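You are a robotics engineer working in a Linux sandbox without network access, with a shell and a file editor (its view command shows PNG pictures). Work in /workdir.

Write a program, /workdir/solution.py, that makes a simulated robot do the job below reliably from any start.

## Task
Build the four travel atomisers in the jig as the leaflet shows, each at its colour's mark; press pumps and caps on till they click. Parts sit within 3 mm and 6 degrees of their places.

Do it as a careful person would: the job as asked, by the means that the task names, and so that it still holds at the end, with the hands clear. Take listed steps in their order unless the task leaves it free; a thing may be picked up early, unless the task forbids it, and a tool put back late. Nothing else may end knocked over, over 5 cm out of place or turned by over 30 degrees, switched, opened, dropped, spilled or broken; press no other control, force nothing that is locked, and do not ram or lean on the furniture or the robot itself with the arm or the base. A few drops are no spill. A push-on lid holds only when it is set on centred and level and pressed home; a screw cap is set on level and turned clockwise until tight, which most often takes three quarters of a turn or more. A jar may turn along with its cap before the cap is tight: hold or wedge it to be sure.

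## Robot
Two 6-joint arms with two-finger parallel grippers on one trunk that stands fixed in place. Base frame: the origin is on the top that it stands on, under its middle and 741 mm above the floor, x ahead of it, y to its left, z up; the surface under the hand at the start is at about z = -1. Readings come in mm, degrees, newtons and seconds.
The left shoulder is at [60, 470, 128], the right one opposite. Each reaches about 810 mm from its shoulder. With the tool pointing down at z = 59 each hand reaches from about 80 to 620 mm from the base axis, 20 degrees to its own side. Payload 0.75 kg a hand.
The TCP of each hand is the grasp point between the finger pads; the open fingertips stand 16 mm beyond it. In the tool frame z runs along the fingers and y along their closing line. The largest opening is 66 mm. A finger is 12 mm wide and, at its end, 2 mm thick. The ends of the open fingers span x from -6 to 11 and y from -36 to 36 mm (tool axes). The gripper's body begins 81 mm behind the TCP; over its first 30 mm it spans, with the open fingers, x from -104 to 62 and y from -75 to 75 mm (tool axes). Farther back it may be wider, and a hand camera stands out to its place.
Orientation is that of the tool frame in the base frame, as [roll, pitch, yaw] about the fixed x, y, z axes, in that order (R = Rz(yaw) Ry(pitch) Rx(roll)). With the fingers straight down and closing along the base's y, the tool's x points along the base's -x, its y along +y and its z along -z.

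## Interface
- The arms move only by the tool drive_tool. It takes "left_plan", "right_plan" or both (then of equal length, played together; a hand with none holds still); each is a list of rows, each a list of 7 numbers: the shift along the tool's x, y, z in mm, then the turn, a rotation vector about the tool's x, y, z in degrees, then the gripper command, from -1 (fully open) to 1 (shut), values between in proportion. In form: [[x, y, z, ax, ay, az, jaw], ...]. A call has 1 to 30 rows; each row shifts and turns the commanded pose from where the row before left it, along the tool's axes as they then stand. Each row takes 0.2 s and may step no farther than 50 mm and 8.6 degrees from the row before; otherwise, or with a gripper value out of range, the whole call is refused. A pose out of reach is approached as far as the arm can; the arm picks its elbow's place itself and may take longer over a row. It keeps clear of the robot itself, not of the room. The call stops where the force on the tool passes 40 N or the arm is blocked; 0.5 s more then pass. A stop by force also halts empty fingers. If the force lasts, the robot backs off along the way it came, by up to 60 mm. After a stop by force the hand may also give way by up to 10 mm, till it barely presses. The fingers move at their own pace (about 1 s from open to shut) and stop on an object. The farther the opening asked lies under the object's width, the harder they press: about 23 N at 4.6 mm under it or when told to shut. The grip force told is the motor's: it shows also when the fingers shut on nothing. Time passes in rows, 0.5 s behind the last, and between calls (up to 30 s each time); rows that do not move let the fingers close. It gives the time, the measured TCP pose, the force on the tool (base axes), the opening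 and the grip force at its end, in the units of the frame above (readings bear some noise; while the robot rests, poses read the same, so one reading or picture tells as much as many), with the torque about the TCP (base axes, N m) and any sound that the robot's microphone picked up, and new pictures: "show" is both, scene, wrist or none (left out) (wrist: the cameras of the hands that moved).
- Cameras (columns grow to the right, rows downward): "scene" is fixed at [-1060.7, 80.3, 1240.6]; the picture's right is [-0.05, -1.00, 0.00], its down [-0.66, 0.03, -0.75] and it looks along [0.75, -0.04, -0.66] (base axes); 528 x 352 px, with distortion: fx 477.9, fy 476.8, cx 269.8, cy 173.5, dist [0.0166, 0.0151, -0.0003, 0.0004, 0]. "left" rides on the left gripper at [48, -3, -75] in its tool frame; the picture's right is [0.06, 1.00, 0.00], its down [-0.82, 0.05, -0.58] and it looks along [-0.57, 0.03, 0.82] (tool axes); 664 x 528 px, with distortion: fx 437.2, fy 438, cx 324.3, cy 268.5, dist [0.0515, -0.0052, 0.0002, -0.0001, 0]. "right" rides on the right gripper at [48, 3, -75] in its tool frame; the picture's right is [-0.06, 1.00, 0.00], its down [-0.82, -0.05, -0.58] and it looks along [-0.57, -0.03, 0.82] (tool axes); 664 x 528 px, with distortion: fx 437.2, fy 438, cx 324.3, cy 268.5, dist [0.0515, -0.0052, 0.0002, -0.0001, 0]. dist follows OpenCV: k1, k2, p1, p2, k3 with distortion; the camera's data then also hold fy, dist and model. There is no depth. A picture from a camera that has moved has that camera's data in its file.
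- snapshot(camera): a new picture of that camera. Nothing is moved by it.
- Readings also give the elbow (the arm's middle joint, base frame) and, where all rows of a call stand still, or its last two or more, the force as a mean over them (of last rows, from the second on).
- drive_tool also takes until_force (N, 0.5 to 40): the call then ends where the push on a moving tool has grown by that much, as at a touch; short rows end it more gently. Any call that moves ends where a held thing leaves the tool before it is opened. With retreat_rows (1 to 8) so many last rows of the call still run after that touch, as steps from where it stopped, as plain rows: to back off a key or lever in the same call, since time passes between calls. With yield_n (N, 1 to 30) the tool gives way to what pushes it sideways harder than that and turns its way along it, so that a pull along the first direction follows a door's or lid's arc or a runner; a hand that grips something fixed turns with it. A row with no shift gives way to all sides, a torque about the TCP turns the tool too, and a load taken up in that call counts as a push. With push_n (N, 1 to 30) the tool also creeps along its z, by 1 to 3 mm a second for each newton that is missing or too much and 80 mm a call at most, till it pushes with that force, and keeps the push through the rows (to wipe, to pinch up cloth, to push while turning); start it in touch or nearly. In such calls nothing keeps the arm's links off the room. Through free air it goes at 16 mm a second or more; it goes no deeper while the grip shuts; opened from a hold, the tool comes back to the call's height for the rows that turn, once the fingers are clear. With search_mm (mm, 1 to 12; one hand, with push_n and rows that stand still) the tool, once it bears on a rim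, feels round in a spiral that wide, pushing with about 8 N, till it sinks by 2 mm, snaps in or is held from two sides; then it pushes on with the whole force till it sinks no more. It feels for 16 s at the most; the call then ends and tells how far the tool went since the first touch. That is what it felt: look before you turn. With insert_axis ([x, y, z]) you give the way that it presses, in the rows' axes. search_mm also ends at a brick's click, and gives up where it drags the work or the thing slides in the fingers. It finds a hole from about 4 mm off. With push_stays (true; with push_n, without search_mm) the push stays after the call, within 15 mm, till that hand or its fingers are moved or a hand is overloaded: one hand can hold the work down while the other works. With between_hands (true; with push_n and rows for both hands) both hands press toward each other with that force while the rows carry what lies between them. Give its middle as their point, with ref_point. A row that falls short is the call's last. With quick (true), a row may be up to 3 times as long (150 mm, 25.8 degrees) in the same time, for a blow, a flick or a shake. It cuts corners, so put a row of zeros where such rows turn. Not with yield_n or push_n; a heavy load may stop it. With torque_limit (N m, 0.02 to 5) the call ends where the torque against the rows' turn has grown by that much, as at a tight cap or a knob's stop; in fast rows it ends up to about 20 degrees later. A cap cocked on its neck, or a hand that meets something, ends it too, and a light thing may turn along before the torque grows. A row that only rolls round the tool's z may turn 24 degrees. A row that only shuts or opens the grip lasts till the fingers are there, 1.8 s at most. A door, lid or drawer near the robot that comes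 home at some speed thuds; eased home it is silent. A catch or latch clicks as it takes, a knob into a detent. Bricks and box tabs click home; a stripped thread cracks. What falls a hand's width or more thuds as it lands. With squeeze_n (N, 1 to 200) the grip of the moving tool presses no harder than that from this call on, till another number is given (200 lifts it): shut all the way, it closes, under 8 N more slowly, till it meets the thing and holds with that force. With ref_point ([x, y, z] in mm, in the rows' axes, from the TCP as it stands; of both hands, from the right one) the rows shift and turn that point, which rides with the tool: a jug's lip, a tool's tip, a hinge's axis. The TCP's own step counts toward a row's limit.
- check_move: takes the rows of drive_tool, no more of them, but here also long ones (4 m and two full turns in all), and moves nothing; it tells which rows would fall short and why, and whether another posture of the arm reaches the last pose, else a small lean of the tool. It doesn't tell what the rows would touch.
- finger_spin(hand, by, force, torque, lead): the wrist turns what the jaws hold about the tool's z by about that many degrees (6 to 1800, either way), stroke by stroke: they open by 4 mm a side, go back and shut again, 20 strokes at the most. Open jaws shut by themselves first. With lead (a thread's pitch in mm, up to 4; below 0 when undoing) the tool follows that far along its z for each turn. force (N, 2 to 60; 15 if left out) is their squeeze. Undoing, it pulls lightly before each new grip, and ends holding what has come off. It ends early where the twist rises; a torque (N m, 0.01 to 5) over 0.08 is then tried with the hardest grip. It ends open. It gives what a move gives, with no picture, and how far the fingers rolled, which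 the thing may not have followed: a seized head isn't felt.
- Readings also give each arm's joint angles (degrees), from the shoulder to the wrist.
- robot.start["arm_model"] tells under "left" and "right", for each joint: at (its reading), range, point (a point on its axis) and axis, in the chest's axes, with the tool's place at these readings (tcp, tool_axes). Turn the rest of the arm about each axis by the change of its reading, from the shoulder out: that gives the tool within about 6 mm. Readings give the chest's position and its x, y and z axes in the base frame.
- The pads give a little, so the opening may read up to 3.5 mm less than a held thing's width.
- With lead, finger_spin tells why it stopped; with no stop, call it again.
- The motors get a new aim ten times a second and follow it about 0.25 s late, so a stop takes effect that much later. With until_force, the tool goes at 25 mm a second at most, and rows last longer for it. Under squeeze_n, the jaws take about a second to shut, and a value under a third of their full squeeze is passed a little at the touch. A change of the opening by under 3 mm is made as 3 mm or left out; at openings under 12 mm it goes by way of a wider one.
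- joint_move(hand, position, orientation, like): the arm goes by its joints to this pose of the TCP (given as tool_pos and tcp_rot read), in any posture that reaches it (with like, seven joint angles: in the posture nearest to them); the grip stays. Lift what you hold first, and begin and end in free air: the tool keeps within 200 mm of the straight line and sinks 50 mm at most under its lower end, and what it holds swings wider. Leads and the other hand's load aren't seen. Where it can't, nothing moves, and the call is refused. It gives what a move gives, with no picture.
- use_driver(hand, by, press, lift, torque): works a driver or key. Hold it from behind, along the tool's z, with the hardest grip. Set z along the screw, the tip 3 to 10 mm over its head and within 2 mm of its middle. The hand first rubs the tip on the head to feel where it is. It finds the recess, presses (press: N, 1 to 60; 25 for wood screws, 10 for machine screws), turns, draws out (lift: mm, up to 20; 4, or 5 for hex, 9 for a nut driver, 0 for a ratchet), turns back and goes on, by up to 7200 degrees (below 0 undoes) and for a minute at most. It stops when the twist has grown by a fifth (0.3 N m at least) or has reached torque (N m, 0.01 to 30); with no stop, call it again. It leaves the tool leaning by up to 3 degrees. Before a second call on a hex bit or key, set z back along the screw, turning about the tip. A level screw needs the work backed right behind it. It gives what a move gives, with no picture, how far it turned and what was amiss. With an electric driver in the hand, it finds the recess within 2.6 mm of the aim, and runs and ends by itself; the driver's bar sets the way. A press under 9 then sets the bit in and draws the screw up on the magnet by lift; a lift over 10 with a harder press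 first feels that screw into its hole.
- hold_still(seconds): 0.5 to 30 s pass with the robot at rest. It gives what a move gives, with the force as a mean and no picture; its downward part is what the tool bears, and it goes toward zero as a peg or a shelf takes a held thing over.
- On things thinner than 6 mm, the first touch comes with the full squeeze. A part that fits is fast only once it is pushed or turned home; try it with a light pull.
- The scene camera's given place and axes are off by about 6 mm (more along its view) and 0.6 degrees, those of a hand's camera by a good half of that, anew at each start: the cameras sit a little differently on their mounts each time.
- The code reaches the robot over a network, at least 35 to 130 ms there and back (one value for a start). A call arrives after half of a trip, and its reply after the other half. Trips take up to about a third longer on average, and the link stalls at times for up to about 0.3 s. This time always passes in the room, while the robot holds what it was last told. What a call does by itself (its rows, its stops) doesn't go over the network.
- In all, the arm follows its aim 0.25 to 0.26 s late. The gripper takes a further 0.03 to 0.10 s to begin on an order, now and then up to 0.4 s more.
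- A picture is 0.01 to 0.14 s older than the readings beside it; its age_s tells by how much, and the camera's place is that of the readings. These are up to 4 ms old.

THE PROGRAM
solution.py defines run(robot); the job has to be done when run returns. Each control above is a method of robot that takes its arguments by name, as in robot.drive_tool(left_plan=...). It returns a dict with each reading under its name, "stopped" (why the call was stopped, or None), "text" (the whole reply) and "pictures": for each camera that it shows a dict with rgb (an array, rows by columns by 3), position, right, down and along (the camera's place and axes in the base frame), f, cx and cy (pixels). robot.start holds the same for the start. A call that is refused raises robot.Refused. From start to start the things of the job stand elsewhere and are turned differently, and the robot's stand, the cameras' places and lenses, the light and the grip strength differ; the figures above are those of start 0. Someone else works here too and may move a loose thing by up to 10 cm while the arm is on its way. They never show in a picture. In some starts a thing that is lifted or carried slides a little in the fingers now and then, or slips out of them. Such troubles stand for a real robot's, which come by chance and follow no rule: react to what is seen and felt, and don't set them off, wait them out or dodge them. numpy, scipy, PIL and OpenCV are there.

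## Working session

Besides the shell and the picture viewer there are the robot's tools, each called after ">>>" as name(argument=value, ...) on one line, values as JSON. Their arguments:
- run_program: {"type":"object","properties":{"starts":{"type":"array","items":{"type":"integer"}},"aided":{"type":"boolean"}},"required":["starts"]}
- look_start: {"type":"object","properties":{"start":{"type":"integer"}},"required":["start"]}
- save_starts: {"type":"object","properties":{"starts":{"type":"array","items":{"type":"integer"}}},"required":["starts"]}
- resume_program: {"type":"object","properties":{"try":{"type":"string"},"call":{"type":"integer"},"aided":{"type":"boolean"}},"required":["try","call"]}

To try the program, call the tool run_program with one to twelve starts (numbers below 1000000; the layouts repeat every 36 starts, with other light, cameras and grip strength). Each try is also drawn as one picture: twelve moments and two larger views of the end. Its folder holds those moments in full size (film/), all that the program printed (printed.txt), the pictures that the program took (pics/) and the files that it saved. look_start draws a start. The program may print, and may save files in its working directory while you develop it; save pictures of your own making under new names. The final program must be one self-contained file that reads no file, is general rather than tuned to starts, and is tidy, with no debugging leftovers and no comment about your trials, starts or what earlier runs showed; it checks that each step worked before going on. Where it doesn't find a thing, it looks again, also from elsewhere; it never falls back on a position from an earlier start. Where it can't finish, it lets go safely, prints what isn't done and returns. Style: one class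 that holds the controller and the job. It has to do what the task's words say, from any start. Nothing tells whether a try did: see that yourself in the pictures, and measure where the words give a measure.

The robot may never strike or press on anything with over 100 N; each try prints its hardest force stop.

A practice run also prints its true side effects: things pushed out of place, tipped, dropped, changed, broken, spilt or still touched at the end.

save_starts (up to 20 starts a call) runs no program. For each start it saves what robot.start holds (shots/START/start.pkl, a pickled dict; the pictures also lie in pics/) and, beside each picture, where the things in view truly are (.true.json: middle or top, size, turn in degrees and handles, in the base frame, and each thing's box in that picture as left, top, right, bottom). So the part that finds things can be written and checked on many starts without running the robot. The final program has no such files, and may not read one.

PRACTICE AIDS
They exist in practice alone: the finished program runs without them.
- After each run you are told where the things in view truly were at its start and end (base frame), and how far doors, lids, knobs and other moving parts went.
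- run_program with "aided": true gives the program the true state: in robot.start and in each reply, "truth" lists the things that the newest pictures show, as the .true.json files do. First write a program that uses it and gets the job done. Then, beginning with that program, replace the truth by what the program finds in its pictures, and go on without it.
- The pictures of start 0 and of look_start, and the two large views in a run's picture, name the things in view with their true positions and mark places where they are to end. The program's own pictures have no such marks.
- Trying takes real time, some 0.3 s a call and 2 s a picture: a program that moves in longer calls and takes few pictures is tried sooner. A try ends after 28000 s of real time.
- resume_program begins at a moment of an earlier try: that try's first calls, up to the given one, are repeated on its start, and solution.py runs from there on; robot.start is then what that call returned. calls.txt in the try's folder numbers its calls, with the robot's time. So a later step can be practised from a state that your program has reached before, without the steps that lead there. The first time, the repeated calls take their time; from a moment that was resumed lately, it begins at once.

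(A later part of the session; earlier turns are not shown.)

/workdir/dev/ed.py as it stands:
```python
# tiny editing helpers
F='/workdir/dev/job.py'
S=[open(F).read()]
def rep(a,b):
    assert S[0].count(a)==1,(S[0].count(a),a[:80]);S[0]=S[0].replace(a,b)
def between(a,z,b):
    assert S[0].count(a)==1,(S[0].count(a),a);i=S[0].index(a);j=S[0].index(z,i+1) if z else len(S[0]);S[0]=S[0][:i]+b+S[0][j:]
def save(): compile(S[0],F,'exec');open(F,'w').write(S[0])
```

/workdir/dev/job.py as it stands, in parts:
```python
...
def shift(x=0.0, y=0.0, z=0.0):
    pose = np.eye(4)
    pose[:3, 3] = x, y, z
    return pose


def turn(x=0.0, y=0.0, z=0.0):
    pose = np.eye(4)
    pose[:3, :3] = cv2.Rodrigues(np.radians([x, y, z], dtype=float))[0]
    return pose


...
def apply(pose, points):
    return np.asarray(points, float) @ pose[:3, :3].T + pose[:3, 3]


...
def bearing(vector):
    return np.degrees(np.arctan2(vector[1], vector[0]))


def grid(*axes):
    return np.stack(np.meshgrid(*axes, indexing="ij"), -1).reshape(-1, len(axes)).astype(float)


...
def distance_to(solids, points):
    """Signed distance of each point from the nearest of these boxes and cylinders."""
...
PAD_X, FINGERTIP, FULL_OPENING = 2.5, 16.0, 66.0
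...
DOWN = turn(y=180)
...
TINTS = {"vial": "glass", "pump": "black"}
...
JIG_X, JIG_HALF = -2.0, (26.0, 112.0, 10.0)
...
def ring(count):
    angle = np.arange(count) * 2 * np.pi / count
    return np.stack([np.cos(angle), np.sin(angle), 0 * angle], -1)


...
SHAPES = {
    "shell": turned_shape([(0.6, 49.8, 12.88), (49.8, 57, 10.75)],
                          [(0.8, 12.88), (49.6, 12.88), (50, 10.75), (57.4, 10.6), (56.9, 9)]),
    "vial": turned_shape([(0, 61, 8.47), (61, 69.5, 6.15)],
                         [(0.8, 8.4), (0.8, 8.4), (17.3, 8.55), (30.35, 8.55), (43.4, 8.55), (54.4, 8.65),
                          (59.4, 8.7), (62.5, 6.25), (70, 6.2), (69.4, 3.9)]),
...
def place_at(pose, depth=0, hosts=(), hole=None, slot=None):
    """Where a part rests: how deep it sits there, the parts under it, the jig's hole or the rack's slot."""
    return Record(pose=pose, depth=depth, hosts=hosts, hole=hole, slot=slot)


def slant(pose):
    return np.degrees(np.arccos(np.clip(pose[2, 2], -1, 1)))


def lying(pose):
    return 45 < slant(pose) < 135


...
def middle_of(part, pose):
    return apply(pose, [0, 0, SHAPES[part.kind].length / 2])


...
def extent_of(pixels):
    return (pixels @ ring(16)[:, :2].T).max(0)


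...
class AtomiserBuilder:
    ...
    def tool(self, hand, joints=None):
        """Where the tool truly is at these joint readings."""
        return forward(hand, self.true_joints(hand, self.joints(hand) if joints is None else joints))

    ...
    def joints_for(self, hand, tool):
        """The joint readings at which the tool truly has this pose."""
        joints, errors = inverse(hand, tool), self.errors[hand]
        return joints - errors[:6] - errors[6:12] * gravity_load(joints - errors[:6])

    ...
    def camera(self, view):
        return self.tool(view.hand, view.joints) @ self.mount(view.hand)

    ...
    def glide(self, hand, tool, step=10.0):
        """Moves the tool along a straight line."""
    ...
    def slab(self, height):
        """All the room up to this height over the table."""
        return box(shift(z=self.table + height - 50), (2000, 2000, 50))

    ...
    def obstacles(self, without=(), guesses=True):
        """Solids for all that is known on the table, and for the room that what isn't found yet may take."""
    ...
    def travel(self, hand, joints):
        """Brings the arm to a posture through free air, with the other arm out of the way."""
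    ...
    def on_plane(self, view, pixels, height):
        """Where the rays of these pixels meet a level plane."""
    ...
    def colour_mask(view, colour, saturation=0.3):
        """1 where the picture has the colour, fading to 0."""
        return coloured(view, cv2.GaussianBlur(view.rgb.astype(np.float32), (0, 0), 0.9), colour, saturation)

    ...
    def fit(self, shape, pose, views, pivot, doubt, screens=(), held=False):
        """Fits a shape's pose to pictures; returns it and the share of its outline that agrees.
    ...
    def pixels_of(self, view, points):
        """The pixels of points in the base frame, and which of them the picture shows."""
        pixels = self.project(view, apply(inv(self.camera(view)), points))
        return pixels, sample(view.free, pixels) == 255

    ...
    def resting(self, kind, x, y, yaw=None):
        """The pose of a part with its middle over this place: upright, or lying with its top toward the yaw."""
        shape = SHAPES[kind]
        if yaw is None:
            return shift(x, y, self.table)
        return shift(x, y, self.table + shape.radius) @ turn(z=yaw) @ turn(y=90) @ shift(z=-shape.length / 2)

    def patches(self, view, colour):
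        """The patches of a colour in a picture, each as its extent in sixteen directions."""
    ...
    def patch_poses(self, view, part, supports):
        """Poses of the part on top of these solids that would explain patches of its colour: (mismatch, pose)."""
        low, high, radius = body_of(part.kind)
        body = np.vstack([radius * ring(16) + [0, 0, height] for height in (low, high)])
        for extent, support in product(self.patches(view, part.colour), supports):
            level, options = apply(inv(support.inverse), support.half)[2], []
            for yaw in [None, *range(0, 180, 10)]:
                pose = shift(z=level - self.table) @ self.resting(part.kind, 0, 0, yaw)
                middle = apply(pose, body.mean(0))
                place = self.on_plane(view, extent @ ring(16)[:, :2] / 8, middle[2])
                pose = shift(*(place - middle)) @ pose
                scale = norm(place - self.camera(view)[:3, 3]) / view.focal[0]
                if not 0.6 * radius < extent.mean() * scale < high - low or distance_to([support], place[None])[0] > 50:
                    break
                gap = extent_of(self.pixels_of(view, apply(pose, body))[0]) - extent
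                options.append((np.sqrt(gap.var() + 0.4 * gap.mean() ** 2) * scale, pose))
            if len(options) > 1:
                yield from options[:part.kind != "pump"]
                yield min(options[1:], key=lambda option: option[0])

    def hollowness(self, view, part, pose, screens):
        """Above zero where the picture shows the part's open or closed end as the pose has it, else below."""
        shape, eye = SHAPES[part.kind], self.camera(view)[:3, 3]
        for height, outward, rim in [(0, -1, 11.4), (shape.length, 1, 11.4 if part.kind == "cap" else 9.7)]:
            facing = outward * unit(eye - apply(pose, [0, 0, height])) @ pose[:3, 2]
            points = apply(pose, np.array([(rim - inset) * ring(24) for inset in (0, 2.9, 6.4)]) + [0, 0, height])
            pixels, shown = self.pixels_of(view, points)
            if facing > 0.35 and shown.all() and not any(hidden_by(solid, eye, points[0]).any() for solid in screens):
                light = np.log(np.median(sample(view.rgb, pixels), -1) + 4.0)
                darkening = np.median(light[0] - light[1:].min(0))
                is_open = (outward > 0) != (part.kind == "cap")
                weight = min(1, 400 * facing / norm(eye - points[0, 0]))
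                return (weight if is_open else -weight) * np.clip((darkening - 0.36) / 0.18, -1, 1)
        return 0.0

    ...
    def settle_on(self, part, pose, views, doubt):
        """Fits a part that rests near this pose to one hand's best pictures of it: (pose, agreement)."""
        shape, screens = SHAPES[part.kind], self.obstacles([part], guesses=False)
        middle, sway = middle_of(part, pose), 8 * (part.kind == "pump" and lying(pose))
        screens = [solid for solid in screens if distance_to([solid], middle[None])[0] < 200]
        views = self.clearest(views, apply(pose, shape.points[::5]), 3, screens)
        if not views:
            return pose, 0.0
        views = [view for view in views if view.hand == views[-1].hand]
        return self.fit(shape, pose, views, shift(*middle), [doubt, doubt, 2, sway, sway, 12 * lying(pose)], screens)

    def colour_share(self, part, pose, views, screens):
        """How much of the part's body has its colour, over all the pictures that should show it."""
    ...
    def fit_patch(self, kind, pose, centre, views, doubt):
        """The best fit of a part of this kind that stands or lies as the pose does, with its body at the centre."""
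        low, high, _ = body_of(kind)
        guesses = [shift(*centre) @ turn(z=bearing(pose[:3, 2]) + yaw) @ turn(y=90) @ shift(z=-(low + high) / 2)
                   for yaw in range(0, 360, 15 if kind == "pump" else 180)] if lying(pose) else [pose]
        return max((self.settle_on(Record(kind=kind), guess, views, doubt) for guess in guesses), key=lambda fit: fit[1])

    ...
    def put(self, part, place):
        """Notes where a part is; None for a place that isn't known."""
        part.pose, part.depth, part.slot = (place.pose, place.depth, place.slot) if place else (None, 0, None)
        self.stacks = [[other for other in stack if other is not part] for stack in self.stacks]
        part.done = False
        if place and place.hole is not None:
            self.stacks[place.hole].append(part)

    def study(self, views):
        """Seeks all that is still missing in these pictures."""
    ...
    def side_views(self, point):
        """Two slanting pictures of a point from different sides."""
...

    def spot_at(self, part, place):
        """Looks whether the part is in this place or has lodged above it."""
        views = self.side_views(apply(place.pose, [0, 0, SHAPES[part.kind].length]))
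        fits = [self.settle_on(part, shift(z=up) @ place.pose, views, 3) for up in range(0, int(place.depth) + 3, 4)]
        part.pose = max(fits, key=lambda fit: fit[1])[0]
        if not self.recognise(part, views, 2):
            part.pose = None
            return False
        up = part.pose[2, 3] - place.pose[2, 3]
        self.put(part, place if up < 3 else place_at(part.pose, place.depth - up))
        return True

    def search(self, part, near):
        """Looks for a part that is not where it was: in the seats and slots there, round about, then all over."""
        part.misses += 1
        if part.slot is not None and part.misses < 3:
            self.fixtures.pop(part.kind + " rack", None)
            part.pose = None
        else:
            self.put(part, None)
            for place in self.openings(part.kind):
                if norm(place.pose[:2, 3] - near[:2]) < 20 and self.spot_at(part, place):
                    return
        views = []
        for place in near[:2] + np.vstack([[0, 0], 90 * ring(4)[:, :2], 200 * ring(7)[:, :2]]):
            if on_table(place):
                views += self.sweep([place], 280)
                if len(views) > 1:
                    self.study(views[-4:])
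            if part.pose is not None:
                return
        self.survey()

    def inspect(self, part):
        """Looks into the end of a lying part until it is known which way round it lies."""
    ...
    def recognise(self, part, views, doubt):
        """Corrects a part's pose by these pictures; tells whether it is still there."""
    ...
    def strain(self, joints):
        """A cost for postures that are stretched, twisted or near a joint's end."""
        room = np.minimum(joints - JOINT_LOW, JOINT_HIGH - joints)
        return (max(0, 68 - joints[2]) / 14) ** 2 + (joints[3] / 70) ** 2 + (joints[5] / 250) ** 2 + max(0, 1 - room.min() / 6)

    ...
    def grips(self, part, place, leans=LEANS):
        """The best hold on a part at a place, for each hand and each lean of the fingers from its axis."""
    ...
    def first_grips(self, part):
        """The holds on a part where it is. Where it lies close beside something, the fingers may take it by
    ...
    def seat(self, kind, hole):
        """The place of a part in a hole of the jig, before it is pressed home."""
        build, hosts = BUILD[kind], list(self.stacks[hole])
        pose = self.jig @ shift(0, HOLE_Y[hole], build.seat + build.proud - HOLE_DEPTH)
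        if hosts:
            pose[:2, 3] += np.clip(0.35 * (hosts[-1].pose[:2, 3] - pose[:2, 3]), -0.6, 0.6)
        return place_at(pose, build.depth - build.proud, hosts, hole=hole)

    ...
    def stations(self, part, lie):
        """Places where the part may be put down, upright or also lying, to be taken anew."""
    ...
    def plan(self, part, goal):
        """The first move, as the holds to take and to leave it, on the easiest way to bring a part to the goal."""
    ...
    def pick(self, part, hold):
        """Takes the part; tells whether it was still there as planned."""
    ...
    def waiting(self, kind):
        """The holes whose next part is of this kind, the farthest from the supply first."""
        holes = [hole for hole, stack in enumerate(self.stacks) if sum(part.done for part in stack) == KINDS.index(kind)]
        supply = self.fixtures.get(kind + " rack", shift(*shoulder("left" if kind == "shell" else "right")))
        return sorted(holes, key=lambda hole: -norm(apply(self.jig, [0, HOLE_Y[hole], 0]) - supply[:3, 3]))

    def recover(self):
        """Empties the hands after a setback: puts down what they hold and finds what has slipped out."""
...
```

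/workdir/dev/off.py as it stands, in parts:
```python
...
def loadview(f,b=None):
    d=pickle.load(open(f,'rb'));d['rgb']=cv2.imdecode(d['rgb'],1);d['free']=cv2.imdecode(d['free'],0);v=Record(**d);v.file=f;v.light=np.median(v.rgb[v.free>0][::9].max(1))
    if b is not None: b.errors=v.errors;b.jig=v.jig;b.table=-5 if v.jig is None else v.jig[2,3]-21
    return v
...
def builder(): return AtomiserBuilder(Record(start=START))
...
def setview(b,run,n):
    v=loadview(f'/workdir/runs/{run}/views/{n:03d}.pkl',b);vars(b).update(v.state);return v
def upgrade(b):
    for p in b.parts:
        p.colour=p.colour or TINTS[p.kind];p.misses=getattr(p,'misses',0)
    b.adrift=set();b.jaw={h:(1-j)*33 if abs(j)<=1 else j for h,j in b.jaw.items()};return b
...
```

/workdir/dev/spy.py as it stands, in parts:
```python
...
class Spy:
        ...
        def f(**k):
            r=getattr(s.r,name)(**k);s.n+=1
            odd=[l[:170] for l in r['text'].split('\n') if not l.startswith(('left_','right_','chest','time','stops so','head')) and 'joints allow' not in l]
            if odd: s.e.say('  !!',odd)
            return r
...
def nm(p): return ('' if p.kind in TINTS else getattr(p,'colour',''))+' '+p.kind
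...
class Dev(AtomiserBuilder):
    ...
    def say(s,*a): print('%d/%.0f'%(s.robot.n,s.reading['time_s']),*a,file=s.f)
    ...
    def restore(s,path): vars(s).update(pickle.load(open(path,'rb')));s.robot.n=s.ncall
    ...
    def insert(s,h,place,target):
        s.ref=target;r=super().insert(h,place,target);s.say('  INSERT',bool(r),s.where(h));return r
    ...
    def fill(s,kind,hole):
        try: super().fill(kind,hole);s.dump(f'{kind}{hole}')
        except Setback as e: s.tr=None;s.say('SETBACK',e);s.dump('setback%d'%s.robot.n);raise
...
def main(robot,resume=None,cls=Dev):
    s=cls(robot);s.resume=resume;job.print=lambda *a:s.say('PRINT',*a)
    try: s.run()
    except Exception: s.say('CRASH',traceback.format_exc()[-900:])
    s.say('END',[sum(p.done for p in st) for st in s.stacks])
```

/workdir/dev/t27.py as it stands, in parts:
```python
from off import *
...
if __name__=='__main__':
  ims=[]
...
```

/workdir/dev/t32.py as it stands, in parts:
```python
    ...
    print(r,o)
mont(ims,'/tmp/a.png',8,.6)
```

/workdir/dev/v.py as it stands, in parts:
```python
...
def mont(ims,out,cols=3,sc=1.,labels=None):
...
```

```bash
cd /workdir/dev; ./lg 037_start18 436 451 | head; ./lg 037_start16 150 167 | head -8; cat > t33.py <<'E'
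from off import *
r='037_start18';b=builder();a=int(sys.argv[1]);V=[setview(b,r,n) for n in range(a,a+12)];upgrade(b);V=[v for v in V if v.tag=='look_at']
p=[p for p in b.parts if p.kind=='pump' and p.pose is None][0];c=np.array([344,3,8.]);solids=b.obstacles([p],guesses=False);ims=[]
for i,v in enumerate(V):
    px,sh=b.pixels_of(v,c[None])
    if not sh[0]: continue
    W=V[max(0,i-3):i+1];G=list(b.patch_poses(v,p,[b.slab(0)]))
    g=[(round(m,1),int(norm(apply(P,[0,0,70])-c)),round(b.colour_share(p,P,W,solids),2),round(b.fit_patch('pump',P,apply(P,[0,0,70.6]),W,5)[1],2)) for m,P in G if norm(apply(P,[0,0,70])-c)<55]
    print(i,len(G),[tuple(map(float,x)) for x in g])
    ims.append(np.vstack([cv2.getRectSubPix(im,(200,170),tuple(px[0])) for im in (v.rgb,np.dstack([(255*b.colour_mask(v,p.colour,.26)).astype(np.uint8)]*3))]))
mont(ims[:6],'/tmp/a.png',6,1.0)
E
n=$(./lg 037_start18 400 451 | grep -o "hand v[0-9]*" | tail -1 | tr -dc 0-9); python t33.py $((n+1))
```

```text
437 see v91 pump True 0.80 [-0.9 -0.9 -0.3] [301.5 -138.9 44.2]/0 T[299, -140, 44]/0
439 see v92 pump True 0.85 [0. -0.1 0.3] [301.5 -139. 44.5]/0 T[299, -140, 44]/0
442 align n1 1.1 sink n1 1.0 
445 hand v93 0.94 [0.5 -0.3 -0.2 -0.3 -0.1] 9.5 [301.3 -137.9 125.2]/0 T[298, -138, 125]/0
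446 CHECK DROP pump [306.2 -12.5 150.5]/0 T[303, -13, 150]/0 ['fill', 'move', 'place']
447 !! ['heard: thud']
448 SETBACK the pump has slipped out of the fingers
448 DUMP setback448 cpu 42
448 PRINT Setback: the pump has slipped out of the fingers
451 SEARCH pump [306.4 -11.3 150.7]
150 see v43 purple shell True 0.74 [0.1 -0.1 0.2] [271.2 -106.1 22.1]/0 T[268, -106, 25]/0
154 align n1 0.6 sink n2 -0.5 
157 hand v44 0.88 [0.1 0.2 -0.8 0.3 0.6] 24.5 [272.3 -106.8 45.7]/1 T[268, -107, 49]/0
161 hand v45 0.83 [-0.1 -0. -0.1 -0. 0.2] 24.5 [223.5 -146.2 67.3]/0 T[220, -146, 70]/1
162 CHECK DROP purple shell [222.8 -145.7 64.2]/2 T[219, -146, 67]/3 ['insert', 'enter_leaning', 'carry_to']
164 SETBACK the shell has slipped out of the fingers
164 DUMP setback164 cpu 35
164 PRINT Setback: the shell has slipped out of the fingers
0 0 []
1 0 []
2 0 []
3 0 []
4 0 []
5 0 []
8 0 []
9 0 []
10 0 []
```

View /tmp/a.png

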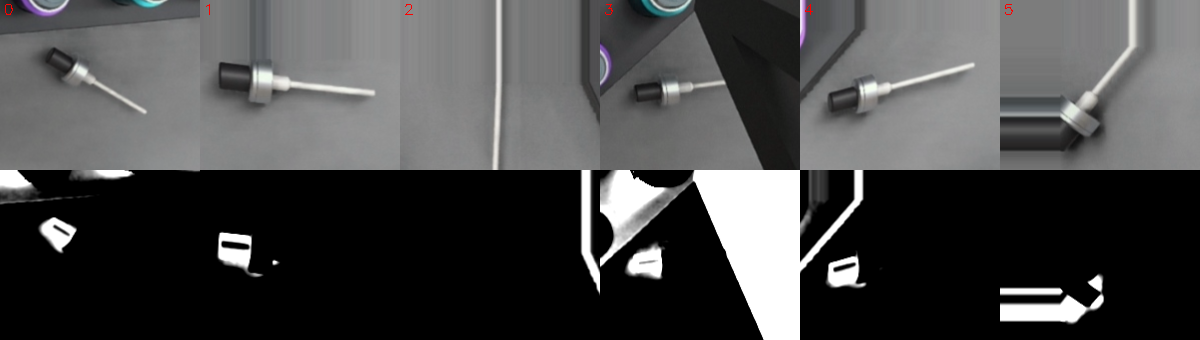

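```bash
cd /workdir/dev; cat > e6.py <<'E'
from ed import *
between('        for extent, support in product(self.patches','    def hollowness(','''        stances = [range(0, 180, 10)] + [[None]] * (part.kind != "pump")
        for extent, support, yaws in product(self.patches(view, part.colour), supports, stances):
            level, options = apply(inv(support.inverse), support.half)[2], []
            for yaw in yaws:
                pose = shift(z=level - self.table) @ self.resting(part.kind, 0, 0, yaw)
                middle = apply(pose, body.mean(0))
                place = self.on_plane(view, extent @ ring(16)[:, :2] / 8, middle[2])
                pose = shift(*(place - middle)) @ pose
                scale = norm(place - self.camera(view)[:3, 3]) / view.focal[0]
                overhang = distance_to([support], np.array([[*place[:2], level]]))[0]
                if overhang > 15 or not 0.6 * radius < extent.mean() * scale < high - low:
                    break
                gap = extent_of(self.pixels_of(view, apply(pose, body))[0]) - extent
                options.append((np.sqrt(gap.var() + 0.4 * gap.mean() ** 2) * scale, pose))
            if options:
                yield min(options, key=lambda option: option[0])

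''')
rep('''middle, sway = middle_of(part, pose), 8 * (part.kind == "pump" and lying(pose))''','''middle, sway = middle_of(part, pose), 8 * (5 < slant(pose) < 80 or part.kind == "pump" and lying(pose))''')
between('    def spot_at(self','    def search(self','''    def spot_at(self, part, place):
        """Looks whether the part is in this place, has lodged above it or sticks aslant in its mouth."""
        views = self.side_views(apply(place.pose, [0, 0, SHAPES[part.kind].length]))
        guesses = [place.pose @ shift(z=up) for up in range(0, int(place.depth) + 3, 4)]
        guesses += [place.pose @ shift(z=place.depth - 6) @ turn(*tilt * axis) for tilt in (13, 27) for axis in ring(10)]
        part.pose = max((self.settle_on(part, guess, views, 3) for guess in guesses),
                        key=lambda fit: fit[1] - 0.1 * (slant(fit[0]) > 0.5))[0]
        if not self.recognise(part, views, 2):
            part.pose = None
            return False
        up = part.pose[2, 3] - place.pose[2, 3]
        self.put(part, place if up < 3 else place_at(part.pose, place.depth - up))
        return True

''')
save()
E
python e6.py; python t33.py 94; cat > t34.py <<'E'
from off import *
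for r,a,kind,hole in [('037_start16',46,'shell',3),('037_start18',89,'vial',0)]:
    b=builder();V=[setview(b,r,n) for n in range(a,a+2)];upgrade(b);b.side_views=lambda p:V
    p=[p for p in b.parts if p.kind==kind and p.pose is None][0];t0=time.time()
    print([v.tag for v in V],b.spot_at(p,b.seat(kind,hole)),middle_of(p,p.pose),slant(p.pose),p.depth,b.settle_on(p,p.pose,V,1)[1],time.time()-t0)
    if kind=='shell': x,c=b.plan(p,b.seat(kind,hole));print(x.hand,x.lean,x.room,x.cost,c.place.hole)
E
python t34.py; python t28.py | cut -c1-120
```

```text
0 3 [(1.4, 32.0, 0.59, 0.85)]
1 4 [(0.7, 32.0, 0.67, 0.81)]
2 0 []
3 6 [(1.9, 32.0, 0.76, 0.78)]
4 4 [(1.6, 31.0, 0.79, 0.77)]
5 5 []
8 3 [(2.8, 17.0, 0.15, 0.81)]
9 1 [(1.2, 31.0, 0.56, 0.87)]
10 4 [(0.9, 33.0, 0.61, 0.78)]
['look_at', 'look_at'] True [ 230.09 -146.42   36.01] 14.334806887141832 7.493218050258292 0.780952380952381 1.9283945560455322
right 10 21.51802048546318 0.052396513633414916 3
['look_at', 'look_at'] True [ 271.16  118.34   43.32] 0.0 55 0.7283950617283951 2.86769437789917
032_start5 [255.0, -63.0, 47.0] [255 -61  48]/0 [255 -61  48]/0 [255 -61  48]/0 [254 -62  46]/0 [255 -61  49]/0 [255 -62
   plan right 10 room 33 cost 0 [ 0.  0.  0.] 1 0s
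032_start7 [245.0, 329.0, 36.0] - - - - - - - [ 237  331   37]/90 [ 237  331   37]/90 [ 237  331   37]/90 4s
   plan left -70 room 3 cost 16 [-0.  11.   6.8] None 4s
032_start8 [289.0, -3.0, 31.0] [290  -3  33]/89 [290  -2  33]/90 [290  -3  33]/90 [290  -2  34]/90 [290  -2  34]/90 [290
   plan left 55 room 6 cost 4 [ 0. -0. -0.] None 2s
032_start10 [244.0, 309.0, 33.0] [ 248  317   34]/90 [ 248  308   33]/89 [ 248  308   33]/89 - [ 248  316   34]/90 [ 248
   plan left -90 room 4 cost 3 [ 0.  0. -0.] None 2s
032_start11 [243.0, 181.0, 25.0] [ 248  185   29]/89 [ 248  184   28]/89 [ 248  184   29]/89 - [ 248  184   29]/90 [ 248
   plan left -90 room 7 cost 9 [  0.   -0.  -29.4] None 4s
```

```bash
cd /workdir/dev; cat > t35.py <<'E'
# regression of the survey's finder on stored surveys
from off import *
for r in [f.split('/')[-2] for f in sorted(glob.glob('/workdir/runs/0[23][9017]_*/ready.pkl'))][int(sys.argv[1])::2]:
    b=upgrade(restore(r+'/ready'));nv=b.nv;V=[loadview(f'/workdir/runs/{r}/views/{i:03d}.pkl') for i in range(nv-17,nv+1)]
    P={id(p):p.pose for p in b.parts}
    for p in b.parts:
        if p.kind not in TINTS: p.pose=None
    b.study(V)
    d=[999 if p.pose is None else norm(middle_of(p,p.pose)-middle_of(p,P[id(p)])) for p in b.parts]
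    print(r[:3]+r[9:] +':%.0f'%max(d),end=' ',flush=True)
E
export OMP_NUM_THREADS=1; timeout 500 python t35.py 0 > o1.txt & timeout 500 python t35.py 1 > o2.txt; wait; cat o1.txt o2.txt
cat > wall.py <<'E'
# practice only: rolls caps against the jig or a rack, then tries to take them
from spy import *
class Wall(Dev):
    def review(s): return True
    def hop(s,p,places):
        first=s.first_grips(p);best=None
        for pl in places:
            g=s.grips(p,pl)
            for k in g:
                if k in first and g[k].room>2 and (not best or first[k].cost+g[k].cost<best[0]): best=first[k].cost+g[k].cost,first[k],g[k]
            if best and best[0]<9: break
        if not best: s.say('CHECK no hold',len(first));return None
        _,a,c=best;s.say('CHECK HOP',nm(p),a.hand,a.lean,'room %.0f cost %.0f'%(a.room,a.cost),(inv(p.pose)@a.place.pose)[:3,3],'spin %.0f'%np.degrees(np.arcsin(a.tool[2,1])))
        if s.pick(p,a): s.place(a.hand,[c.place]);return c
        s.say('CHECK pick failed')
    def build(s):
        for hole in s.waiting('shell'): s.fill('shell',hole)
        for i,p in enumerate(p for p in s.parts if p.kind=='cap'):
          try:
            s.inspect(p)
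            W,h=[(s.jig@shift(JIG_X),26),(s.fixtures['pump rack']@turn(z=90),26)][i==3]
            places=[]
            for side,y in s.rng.permutation(grid([0,180],[-60,-30,0,30,60])):
                F=W@turn(z=side)@shift(h,y);F[2,3]=s.table
                pl=place_at(s.resting('cap',*apply(F,[33,0,0])[:2],bearing(F[:,1])+180*s.rng.integers(2)));pl.F=F
                if distance_to(s.obstacles([p]),apply(F,[[62,0,15]]))[0]>30: places.append(pl)
            c=s.hop(p,places) or s.hop(p,places)
            if not c: continue
            F=c.place.F;F=F@shift(y=apply(inv(F),middle_of(p,p.pose))[1]);hand=c.hand;gap=s.rng.uniform(-2,4)
            T=min((turn(y=15)@turn(z=z)@DOWN@shift(-PAD_X,0,-16) for z in(90,-90)),key=lambda T:s.strain(s.joints_for(hand,F@shift(40,0,8)@T)))
            s.jaw[hand]=0;s.travel(hand,s.joints_for(hand,F@shift(62,0,50)@T));s.glide(hand,F@shift(62,0,8)@T,6);s.glide(hand,F@shift(28+gap,0,8)@T,1.5);s.glide(hand,F@shift(50,0,60)@T,6)
            s.search(p,apply(F,[13,0,0]));p.misses=0;s.inspect(p)
            s.say('CHECK AT WALL',i,'gap %.1f'%apply(inv(F)@p.pose,SHAPES['cap'].points)[:,0].min(),'angle %.0f'%bearing((inv(F)@p.pose)[:,2]))
            for k in range(4):
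                if p.pose is not None and s.hop(p,[x for x in s.stations(p,True)]): s.say('CHECK freed after',k+1);break
          except Setback as e: s.say('CHECK setback',e);s.recover()
E
cat > ../solution.py <<'E'
import sys; sys.path.insert(0,'/workdir/dev')
from wall import *
def run(robot):
    Wall.rng=np.random.default_rng(int(os.getcwd().split('start')[-1]))
    main(robot,cls=Wall)
E
python -c "import wall"
```

```text
0290:4 02910:2 02913:3 0294:3 0296:2 0298:1 03014:4 03016:5 03018:2 03020:664 03022:1 03024:2 03126:2 03128:999 03130:1 03132:1 03134:7 03150:4 037105:2 03712:1 03714:2 03716:3 03718:2 03720:664 0291:3 02911:2 0292:2 0295:4 0297:4 0299:2 03015:2 03017:2 03019:2 03021:2 03023:3 03025:1 03127:999 03129:2 03131:999 03133:2 03135:2 03156:4 037108:2 03713:999 03715:2 03717:5 03719:3 03721:1 
```

>>> run_program(starts=[0,3,12,14,19,22], aided=true)

```text
start 0: the program ran to its end; ended at 258 s after 166 calls; force stops 0; side effects: none; picture: runs/038_start0/film.png
truly, at the start (base frame, mm): pink shell middle [370.0, 182.0, 28.0], turned -75.0 degrees; glass vial middle [373.0, 422.0, 39.0], turned -97.0 degrees; gold shell middle [274.0, 24.0, 28.0], turned 26.0 degrees; glass vial middle [367.0, 374.0, 39.0], turned -97.0 degrees; teal shell middle [31.0, 163.0, 28.0], turned -152.0 degrees; glass vial middle [361.0, 326.0, 39.0], turned -97.0 degrees; purple shell middle [122.0, 101.0, 28.0], turned -63.0 degrees; glass vial middle [356.0, 279.0, 39.0], turned -97.0 degrees; spray pump middle [199.0, -144.0, 44.0], turned -59.0 degrees; pink cap middle [66.0, -256.0, 12.0], turned -15.0 degrees; spray pump middle [224.0, -186.0, 44.0], turned -59.0 degrees; gold cap middle [422.0, -279.0, 12.0], turned -151.0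 degrees; spray pump middle [248.0, -227.0, 44.0], turned -59.0 degrees; teal cap middle [343.0, 24.0, 12.0], turned -49.0 degrees; spray pump middle [273.0, -268.0, 44.0], turned -59.0 degrees; purple cap middle [311.0, 86.0, 12.0], turned -4.0 degrees
truly, at the end (base frame, mm): pink shell middle [370.0, 182.0, 28.0], turned -75.0 degrees; glass vial middle [373.0, 422.0, 39.0], turned -97.0 degrees; gold shell middle [274.0, 24.0, 28.0], turned 26.0 degrees; glass vial middle [367.0, 374.0, 39.0], turned -97.0 degrees; teal shell middle [31.0, 163.0, 28.0], turned -152.0 degrees; glass vial middle [361.0, 326.0, 39.0], turned -97.0 degrees; purple shell middle [96.0, 107.0, 12.0], turned -103.0 degrees; glass vial middle [356.0, 279.0, 39.0], turned -97.0 degrees; spray pump middle [199.0, -144.0, 44.0], turned -59.0 degrees; pink cap middle [66.0, -256.0, 12.0], turned -15.0 degrees; spray pump middle [224.0, -186.0, 44.0], turned -59.0 degrees; gold cap middle [422.0, -279.0, 12.0], turned -151.0 degrees; spray pump middle [248.0, -227.0, 44.0], turned -59.0 degrees; teal cap middle [343.0, 24.0, 12.0], turned -49.0 degrees; spray pump middle [273.0, -268.0, 44.0], turned -59.0 degrees; purple cap middle [311.0, 86.0, 12.0], turned -4.0 degrees

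start 3: the program ran to its end; ended at 875 s after 621 calls; force stops 0; side effects: none; picture: runs/038_start3/film.png
truly, at the start (base frame, mm): pink shell middle [204.0, 130.0, 24.0], turned 119.0 degrees; glass vial middle [332.0, 345.0, 35.0], turned -128.0 degrees; gold shell middle [294.0, -68.0, 24.0], turned -66.0 degrees; glass vial middle [303.0, 307.0, 35.0], turned -128.0 degrees; teal shell middle [355.0, -36.0, 24.0], turned -122.0 degrees; glass vial middle [274.0, 269.0, 35.0], turned -128.0 degrees; purple shell middle [441.0, 413.0, 24.0], turned -102.0 degrees; glass vial middle [244.0, 231.0, 35.0], turned -128.0 degrees; spray pump middle [296.0, -157.0, 40.0], turned -98.0 degrees; pink cap middle [188.0, -13.0, 8.0], turned -2.0 degrees; spray pump middle [289.0, -204.0, 40.0], turned -98.0 degrees; gold cap middle [71.0, -144.0, 8.0], turned 17.0 degrees; spray pump middle [283.0, -252.0, 40.0], turned -98.0 degrees; teal cap middle [168.0, 68.0, 8.0], turned -68.0 degrees; spray pump middle [276.0, -300.0, 40.0], turned -98.0 degrees; purple cap middle [123.0, -271.0, 8.0], turned -4.0 degrees
truly, at the end (base frame, mm): pink shell middle [277.0, 79.0, 30.0], turned 130.0 degrees; glass vial middle [332.0, 345.0, 35.0], turned -128.0 degrees; gold shell middle [267.0, 26.0, 30.0], turned -150.0 degrees; glass vial middle [303.0, 307.0, 35.0], turned -128.0 degrees; teal shell middle [256.0, -27.0, 30.0], turned -112.0 degrees; glass vial middle [274.0, 269.0, 35.0], turned -128.0 degrees; glass vial middle [244.0, 231.0, 35.0], turned -128.0 degrees; spray pump middle [297.0, -157.0, 40.0], turned -97.0 degrees; pink cap middle [166.0, -183.0, 7.0], turned -19.0 degrees; spray pump middle [291.0, -205.0, 40.0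], turned -97.0 degrees; gold cap middle [350.0, -3.0, 8.0], turned -142.0 degrees; spray pump middle [286.0, -252.0, 40.0], turned -97.0 degrees; teal cap middle [173.0, 30.0, 8.0], turned 124.0 degrees; spray pump middle [280.0, -300.0, 40.0], turned -97.0 degrees; purple cap middle [137.0, -303.0, 8.0], turned -26.0 degrees; vial holder middle [288.0, 288.0, 9.0], turned -128.0 degrees

start 12: the program ran to its end; ended at 846 s after 628 calls; force stops 0; side effects: none; picture: runs/038_start12/film.png
truly, at the start (base frame, mm): pink shell middle [219.0, -15.0, 22.0], turned 89.0 degrees; glass vial middle [339.0, 307.0, 33.0], turned -85.0 degrees; gold shell middle [107.0, 329.0, 22.0], turned -36.0 degrees; glass vial middle [344.0, 259.0, 33.0], turned -85.0 degrees; teal shell middle [220.0, 185.0, 22.0], turned 86.0 degrees; glass vial middle [348.0, 212.0, 33.0], turned -85.0 degrees; purple shell middle [175.0, -125.0, 22.0], turned -56.0 degrees; glass vial middle [353.0, 164.0, 33.0], turned -85.0 degrees; spray pump middle [344.0, -240.0, 38.0], turned -100.0 degrees; pink cap middle [494.0, -332.0, 6.0], turned -106.0 degrees; spray pump middle [335.0, -287.0, 38.0], turned -100.0 degrees; gold cap middle [148.0, -215.0, 6.0], turned 68.0 degrees; spray pump middle [327.0, -335.0, 38.0], turned -100.0 degrees; teal cap middle [240.0, -156.0, 6.0], turned -130.0 degrees; spray pump middle [318.0, -382.0, 38.0], turned -100.0 degrees; purple cap middle [198.0, -289.0, 6.0], turned 25.0 degrees
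truly, at the end (base frame, mm): pink shell middle [295.0, 25.0, 28.0], turned 101.0 degrees; glass vial middle [339.0, 307.0, 33.0], turned -85.0 degrees; gold shell middle [299.0, -29.0, 28.0], turned -164.0 degrees; glass vial middle [344.0, 259.0, 33.0], turned -85.0 degrees; teal shell middle [303.0, -83.0, 28.0], turned 51.0 degrees; glass vial middle [348.0, 212.0, 33.0], turned -85.0 degrees; purple shell middle [306.0, -137.0, 28.0], turned -80.0 degrees; glass vial middle [353.0, 164.0, 33.0], turned -85.0 degrees; spray pump middle [344.0, -240.0, 38.0], turned -100.0 degrees; pink cap middle [175.0, -3.0, 6.0], turned -14.0 degrees; spray pump middle [335.0, -287.0, 38.0], turned -100.0 degrees; gold cap middle [414.0, -156.0, 6.0], turned 132.0 degrees; spray pump middle [327.0, -335.0, 38.0], turned -100.0 degrees; spray pump middle [318.0, -382.0, 38.0], turned -100.0 degrees; purple cap middle [176.0, -123.0, 6.0], turned -18.0 degrees; pump holder middle [331.0, -311.0, 23.0], turned -100.0 degrees

start 14: the program ran to its end; ended at 857 s after 616 calls; force stops 0; side effects: none; picture: runs/038_start14/film.png
truly, at the start (base frame, mm): pink shell middle [152.0, 99.0, 26.0], turned 134.0 degrees; glass vial middle [337.0, 263.0, 37.0], turned -115.0 degrees; gold shell middle [127.0, 286.0, 26.0], turned 34.0 degrees; glass vial middle [316.0, 220.0, 37.0], turned -115.0 degrees; teal shell middle [139.0, 221.0, 26.0], turned -22.0 degrees; glass vial middle [296.0, 176.0, 37.0], turned -115.0 degrees; purple shell middle [269.0, 362.0, 26.0], turned -129.0 degrees; glass vial middle [276.0, 133.0, 37.0], turned -115.0 degrees; spray pump middle [335.0, -225.0, 42.0], turned -101.0 degrees; pink cap middle [205.0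, -231.0, 10.0], turned -1.0 degrees; spray pump middle [327.0, -272.0, 42.0], turned -101.0 degrees; gold cap middle [469.0, -169.0, 10.0], turned -28.0 degrees; spray pump middle [318.0, -319.0, 42.0], turned -101.0 degrees; teal cap middle [458.0, -44.0, 10.0], turned -78.0 degrees; spray pump middle [309.0, -366.0, 42.0], turned -101.0 degrees; purple cap middle [192.0, -62.0, 10.0], turned -150.0 degrees
truly, at the end (base frame, mm): pink shell middle [314.0, 32.0, 32.0], turned 134.0 degrees; glass vial middle [337.0, 263.0, 37.0], turned -115.0 degrees; gold shell middle [315.0, -22.0, 32.0], turned 69.0 degrees; teal shell middle [315.0, -76.0, 32.0], turned 3.0 degrees; purple shell middle [315.0, -130.0, 32.0], turned -49.0 degrees; glass vial middle [276.0, 133.0, 37.0], turned -115.0 degrees; spray pump middle [335.0, -225.0, 42.0], turned -101.0 degrees; pink cap middle [153.0, 138.0, 10.0], turned 16.0 degrees; spray pump middle [327.0, -272.0, 42.0], turned -101.0 degrees; gold cap middle [183.0, -210.0, 10.0], turned 154.0 degrees; spray pump middle [318.0, -319.0, 42.0], turned -101.0 degrees; teal cap middle [183.0, 261.0, 10.0], turned 31.0 degrees; spray pump middle [309.0, -366.0, 42.0], turned -101.0 degrees; purple cap middle [183.0, -59.0, 10.0], turned 163.0 degrees; pump holder middle [322.0, -295.0, 27.0], turned -101.0 degrees; vial holder middle [306.0, 198.0, 11.0], turned -115.0 degrees

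start 19: the program ran to its end; ended at 911 s after 612 calls; force stops 0; side effects: none; picture: runs/038_start19/film.png
truly, at the start (base frame, mm): pink shell middle [282.0, 246.0, 28.0], turned 78.0 degrees; glass vial middle [375.0, 292.0, 39.0], turned -99.0 degrees; gold shell middle [442.0, 225.0, 28.0], turned -106.0 degrees; glass vial middle [368.0, 244.0, 39.0], turned -99.0 degrees; teal shell middle [421.0, 76.0, 28.0], turned -140.0 degrees; glass vial middle [361.0, 197.0, 39.0], turned -99.0 degrees; purple shell middle [262.0, 173.0, 28.0], turned 97.0 degrees; glass vial middle [353.0, 149.0, 39.0], turned -99.0 degrees; spray pump middle [278.0, -302.0, 44.0], turned -110.0 degrees; pink cap middle [116.0, -156.0, 12.0], turned -81.0 degrees; spray pump middle [262.0, -348.0, 44.0], turned -110.0 degrees; gold cap middle [352.0, -281.0, 12.0], turned -149.0 degrees; spray pump middle [246.0, -393.0, 44.0], turned -110.0 degrees; teal cap middle [56.0, -261.0, 12.0], turned 170.0 degrees; spray pump middle [229.0, -438.0, 44.0], turned -110.0 degrees; purple cap middle [160.0, -41.0, 12.0], turned 52.0 degrees
truly, at the end (base frame, mm): pink shell middle [274.0, 33.0, 34.0], turned 59.0 degrees; glass vial middle [375.0, 292.0, 39.0], turned -99.0 degrees; gold shell middle [264.0, -20.0, 34.0], turned -141.0 degrees; glass vial middle [368.0, 244.0, 39.0], turned -99.0 degrees; teal shell middle [254.0, -73.0, 34.0], turned -164.0 degrees; glass vial middle [361.0, 197.0, 39.0], turned -99.0 degrees; purple shell middle [245.0, -126.0, 34.0], turned 65.0 degrees; glass vial middle [353.0, 149.0, 39.0], turned -99.0 degrees; spray pump middle [279.0, -303.0, 44.0], turned -110.0 degrees; pink cap middle [366.0, -154.0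, 12.0], turned -44.0 degrees; spray pump middle [262.0, -348.0, 44.0], turned -110.0 degrees; gold cap middle [399.0, -318.0, 12.0], turned -64.0 degrees; spray pump middle [246.0, -393.0, 44.0], turned -110.0 degrees; teal cap middle [130.0, -235.0, 12.0], turned 96.0 degrees; spray pump middle [229.0, -438.0, 44.0], turned -110.0 degrees; purple cap middle [382.0, -17.0, 12.0], turned -145.0 degrees

start 22: the program ran to its end; ended at 837 s after 608 calls; force stops 0; side effects: none; picture: runs/038_start22/film.png
truly, at the start (base frame, mm): pink shell middle [228.0, 360.0, 26.0], turned 34.0 degrees; glass vial middle [313.0, 225.0, 37.0], turned -75.0 degrees; gold shell middle [320.0, -133.0, 26.0], turned -157.0 degrees; glass vial middle [326.0, 178.0, 37.0], turned -75.0 degrees; teal shell middle [127.0, 64.0, 26.0], turned -71.0 degrees; glass vial middle [339.0, 132.0, 37.0], turned -75.0 degrees; purple shell middle [340.0, -76.0, 26.0], turned -129.0 degrees; glass vial middle [352.0, 86.0, 37.0], turned -75.0 degrees; spray pump middle [357.0, -301.0, 42.0], turned -87.0 degrees; pink cap middle [410.0, -156.0, 10.0], turned 32.0 degrees; spray pump middle [359.0, -349.0, 42.0], turned -87.0 degrees; gold cap middle [437.0, -301.0, 10.0], turned 40.0 degrees; spray pump middle [362.0, -397.0, 42.0], turned -87.0 degrees; teal cap middle [194.0, -265.0, 10.0], turned 161.0 degrees; spray pump middle [365.0, -445.0, 42.0], turned -87.0 degrees; purple cap middle [271.0, -336.0, 10.0], turned -104.0 degrees
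truly, at the end (base frame, mm): pink shell middle [271.0, 4.0, 32.0], turned -27.0 degrees; glass vial middle [313.0, 225.0, 37.0], turned -75.0 degrees; gold shell middle [275.0, -50.0, 32.0], turned 78.0 degrees; glass vial middle [326.0, 178.0, 37.0], turned -75.0 degrees; teal shell middle [280.0, -104.0, 32.0], turned -159.0 degrees; glass vial middle [339.0, 132.0, 37.0], turned -75.0 degrees; purple shell middle [284.0, -158.0, 32.0], turned -129.0 degrees; glass vial middle [352.0, 86.0, 37.0], turned -75.0 degrees; spray pump middle [354.0, -301.0, 42.0], turned -89.0 degrees; pink cap middle [171.0, -22.0, 10.0], turned -14.0 degrees; spray pump middle [355.0, -349.0, 42.0], turned -89.0 degrees; gold cap middle [407.0, -124.0, 10.0], turned 135.0 degrees; spray pump middle [356.0, -397.0, 42.0], turned -89.0 degrees; teal cap middle [153.0, -260.0, 10.0], turned 46.0 degrees; spray pump middle [358.0, -445.0, 42.0], turned -89.0 degrees; purple cap middle [396.0, -388.0, 10.0], turned -179.0 degrees
```

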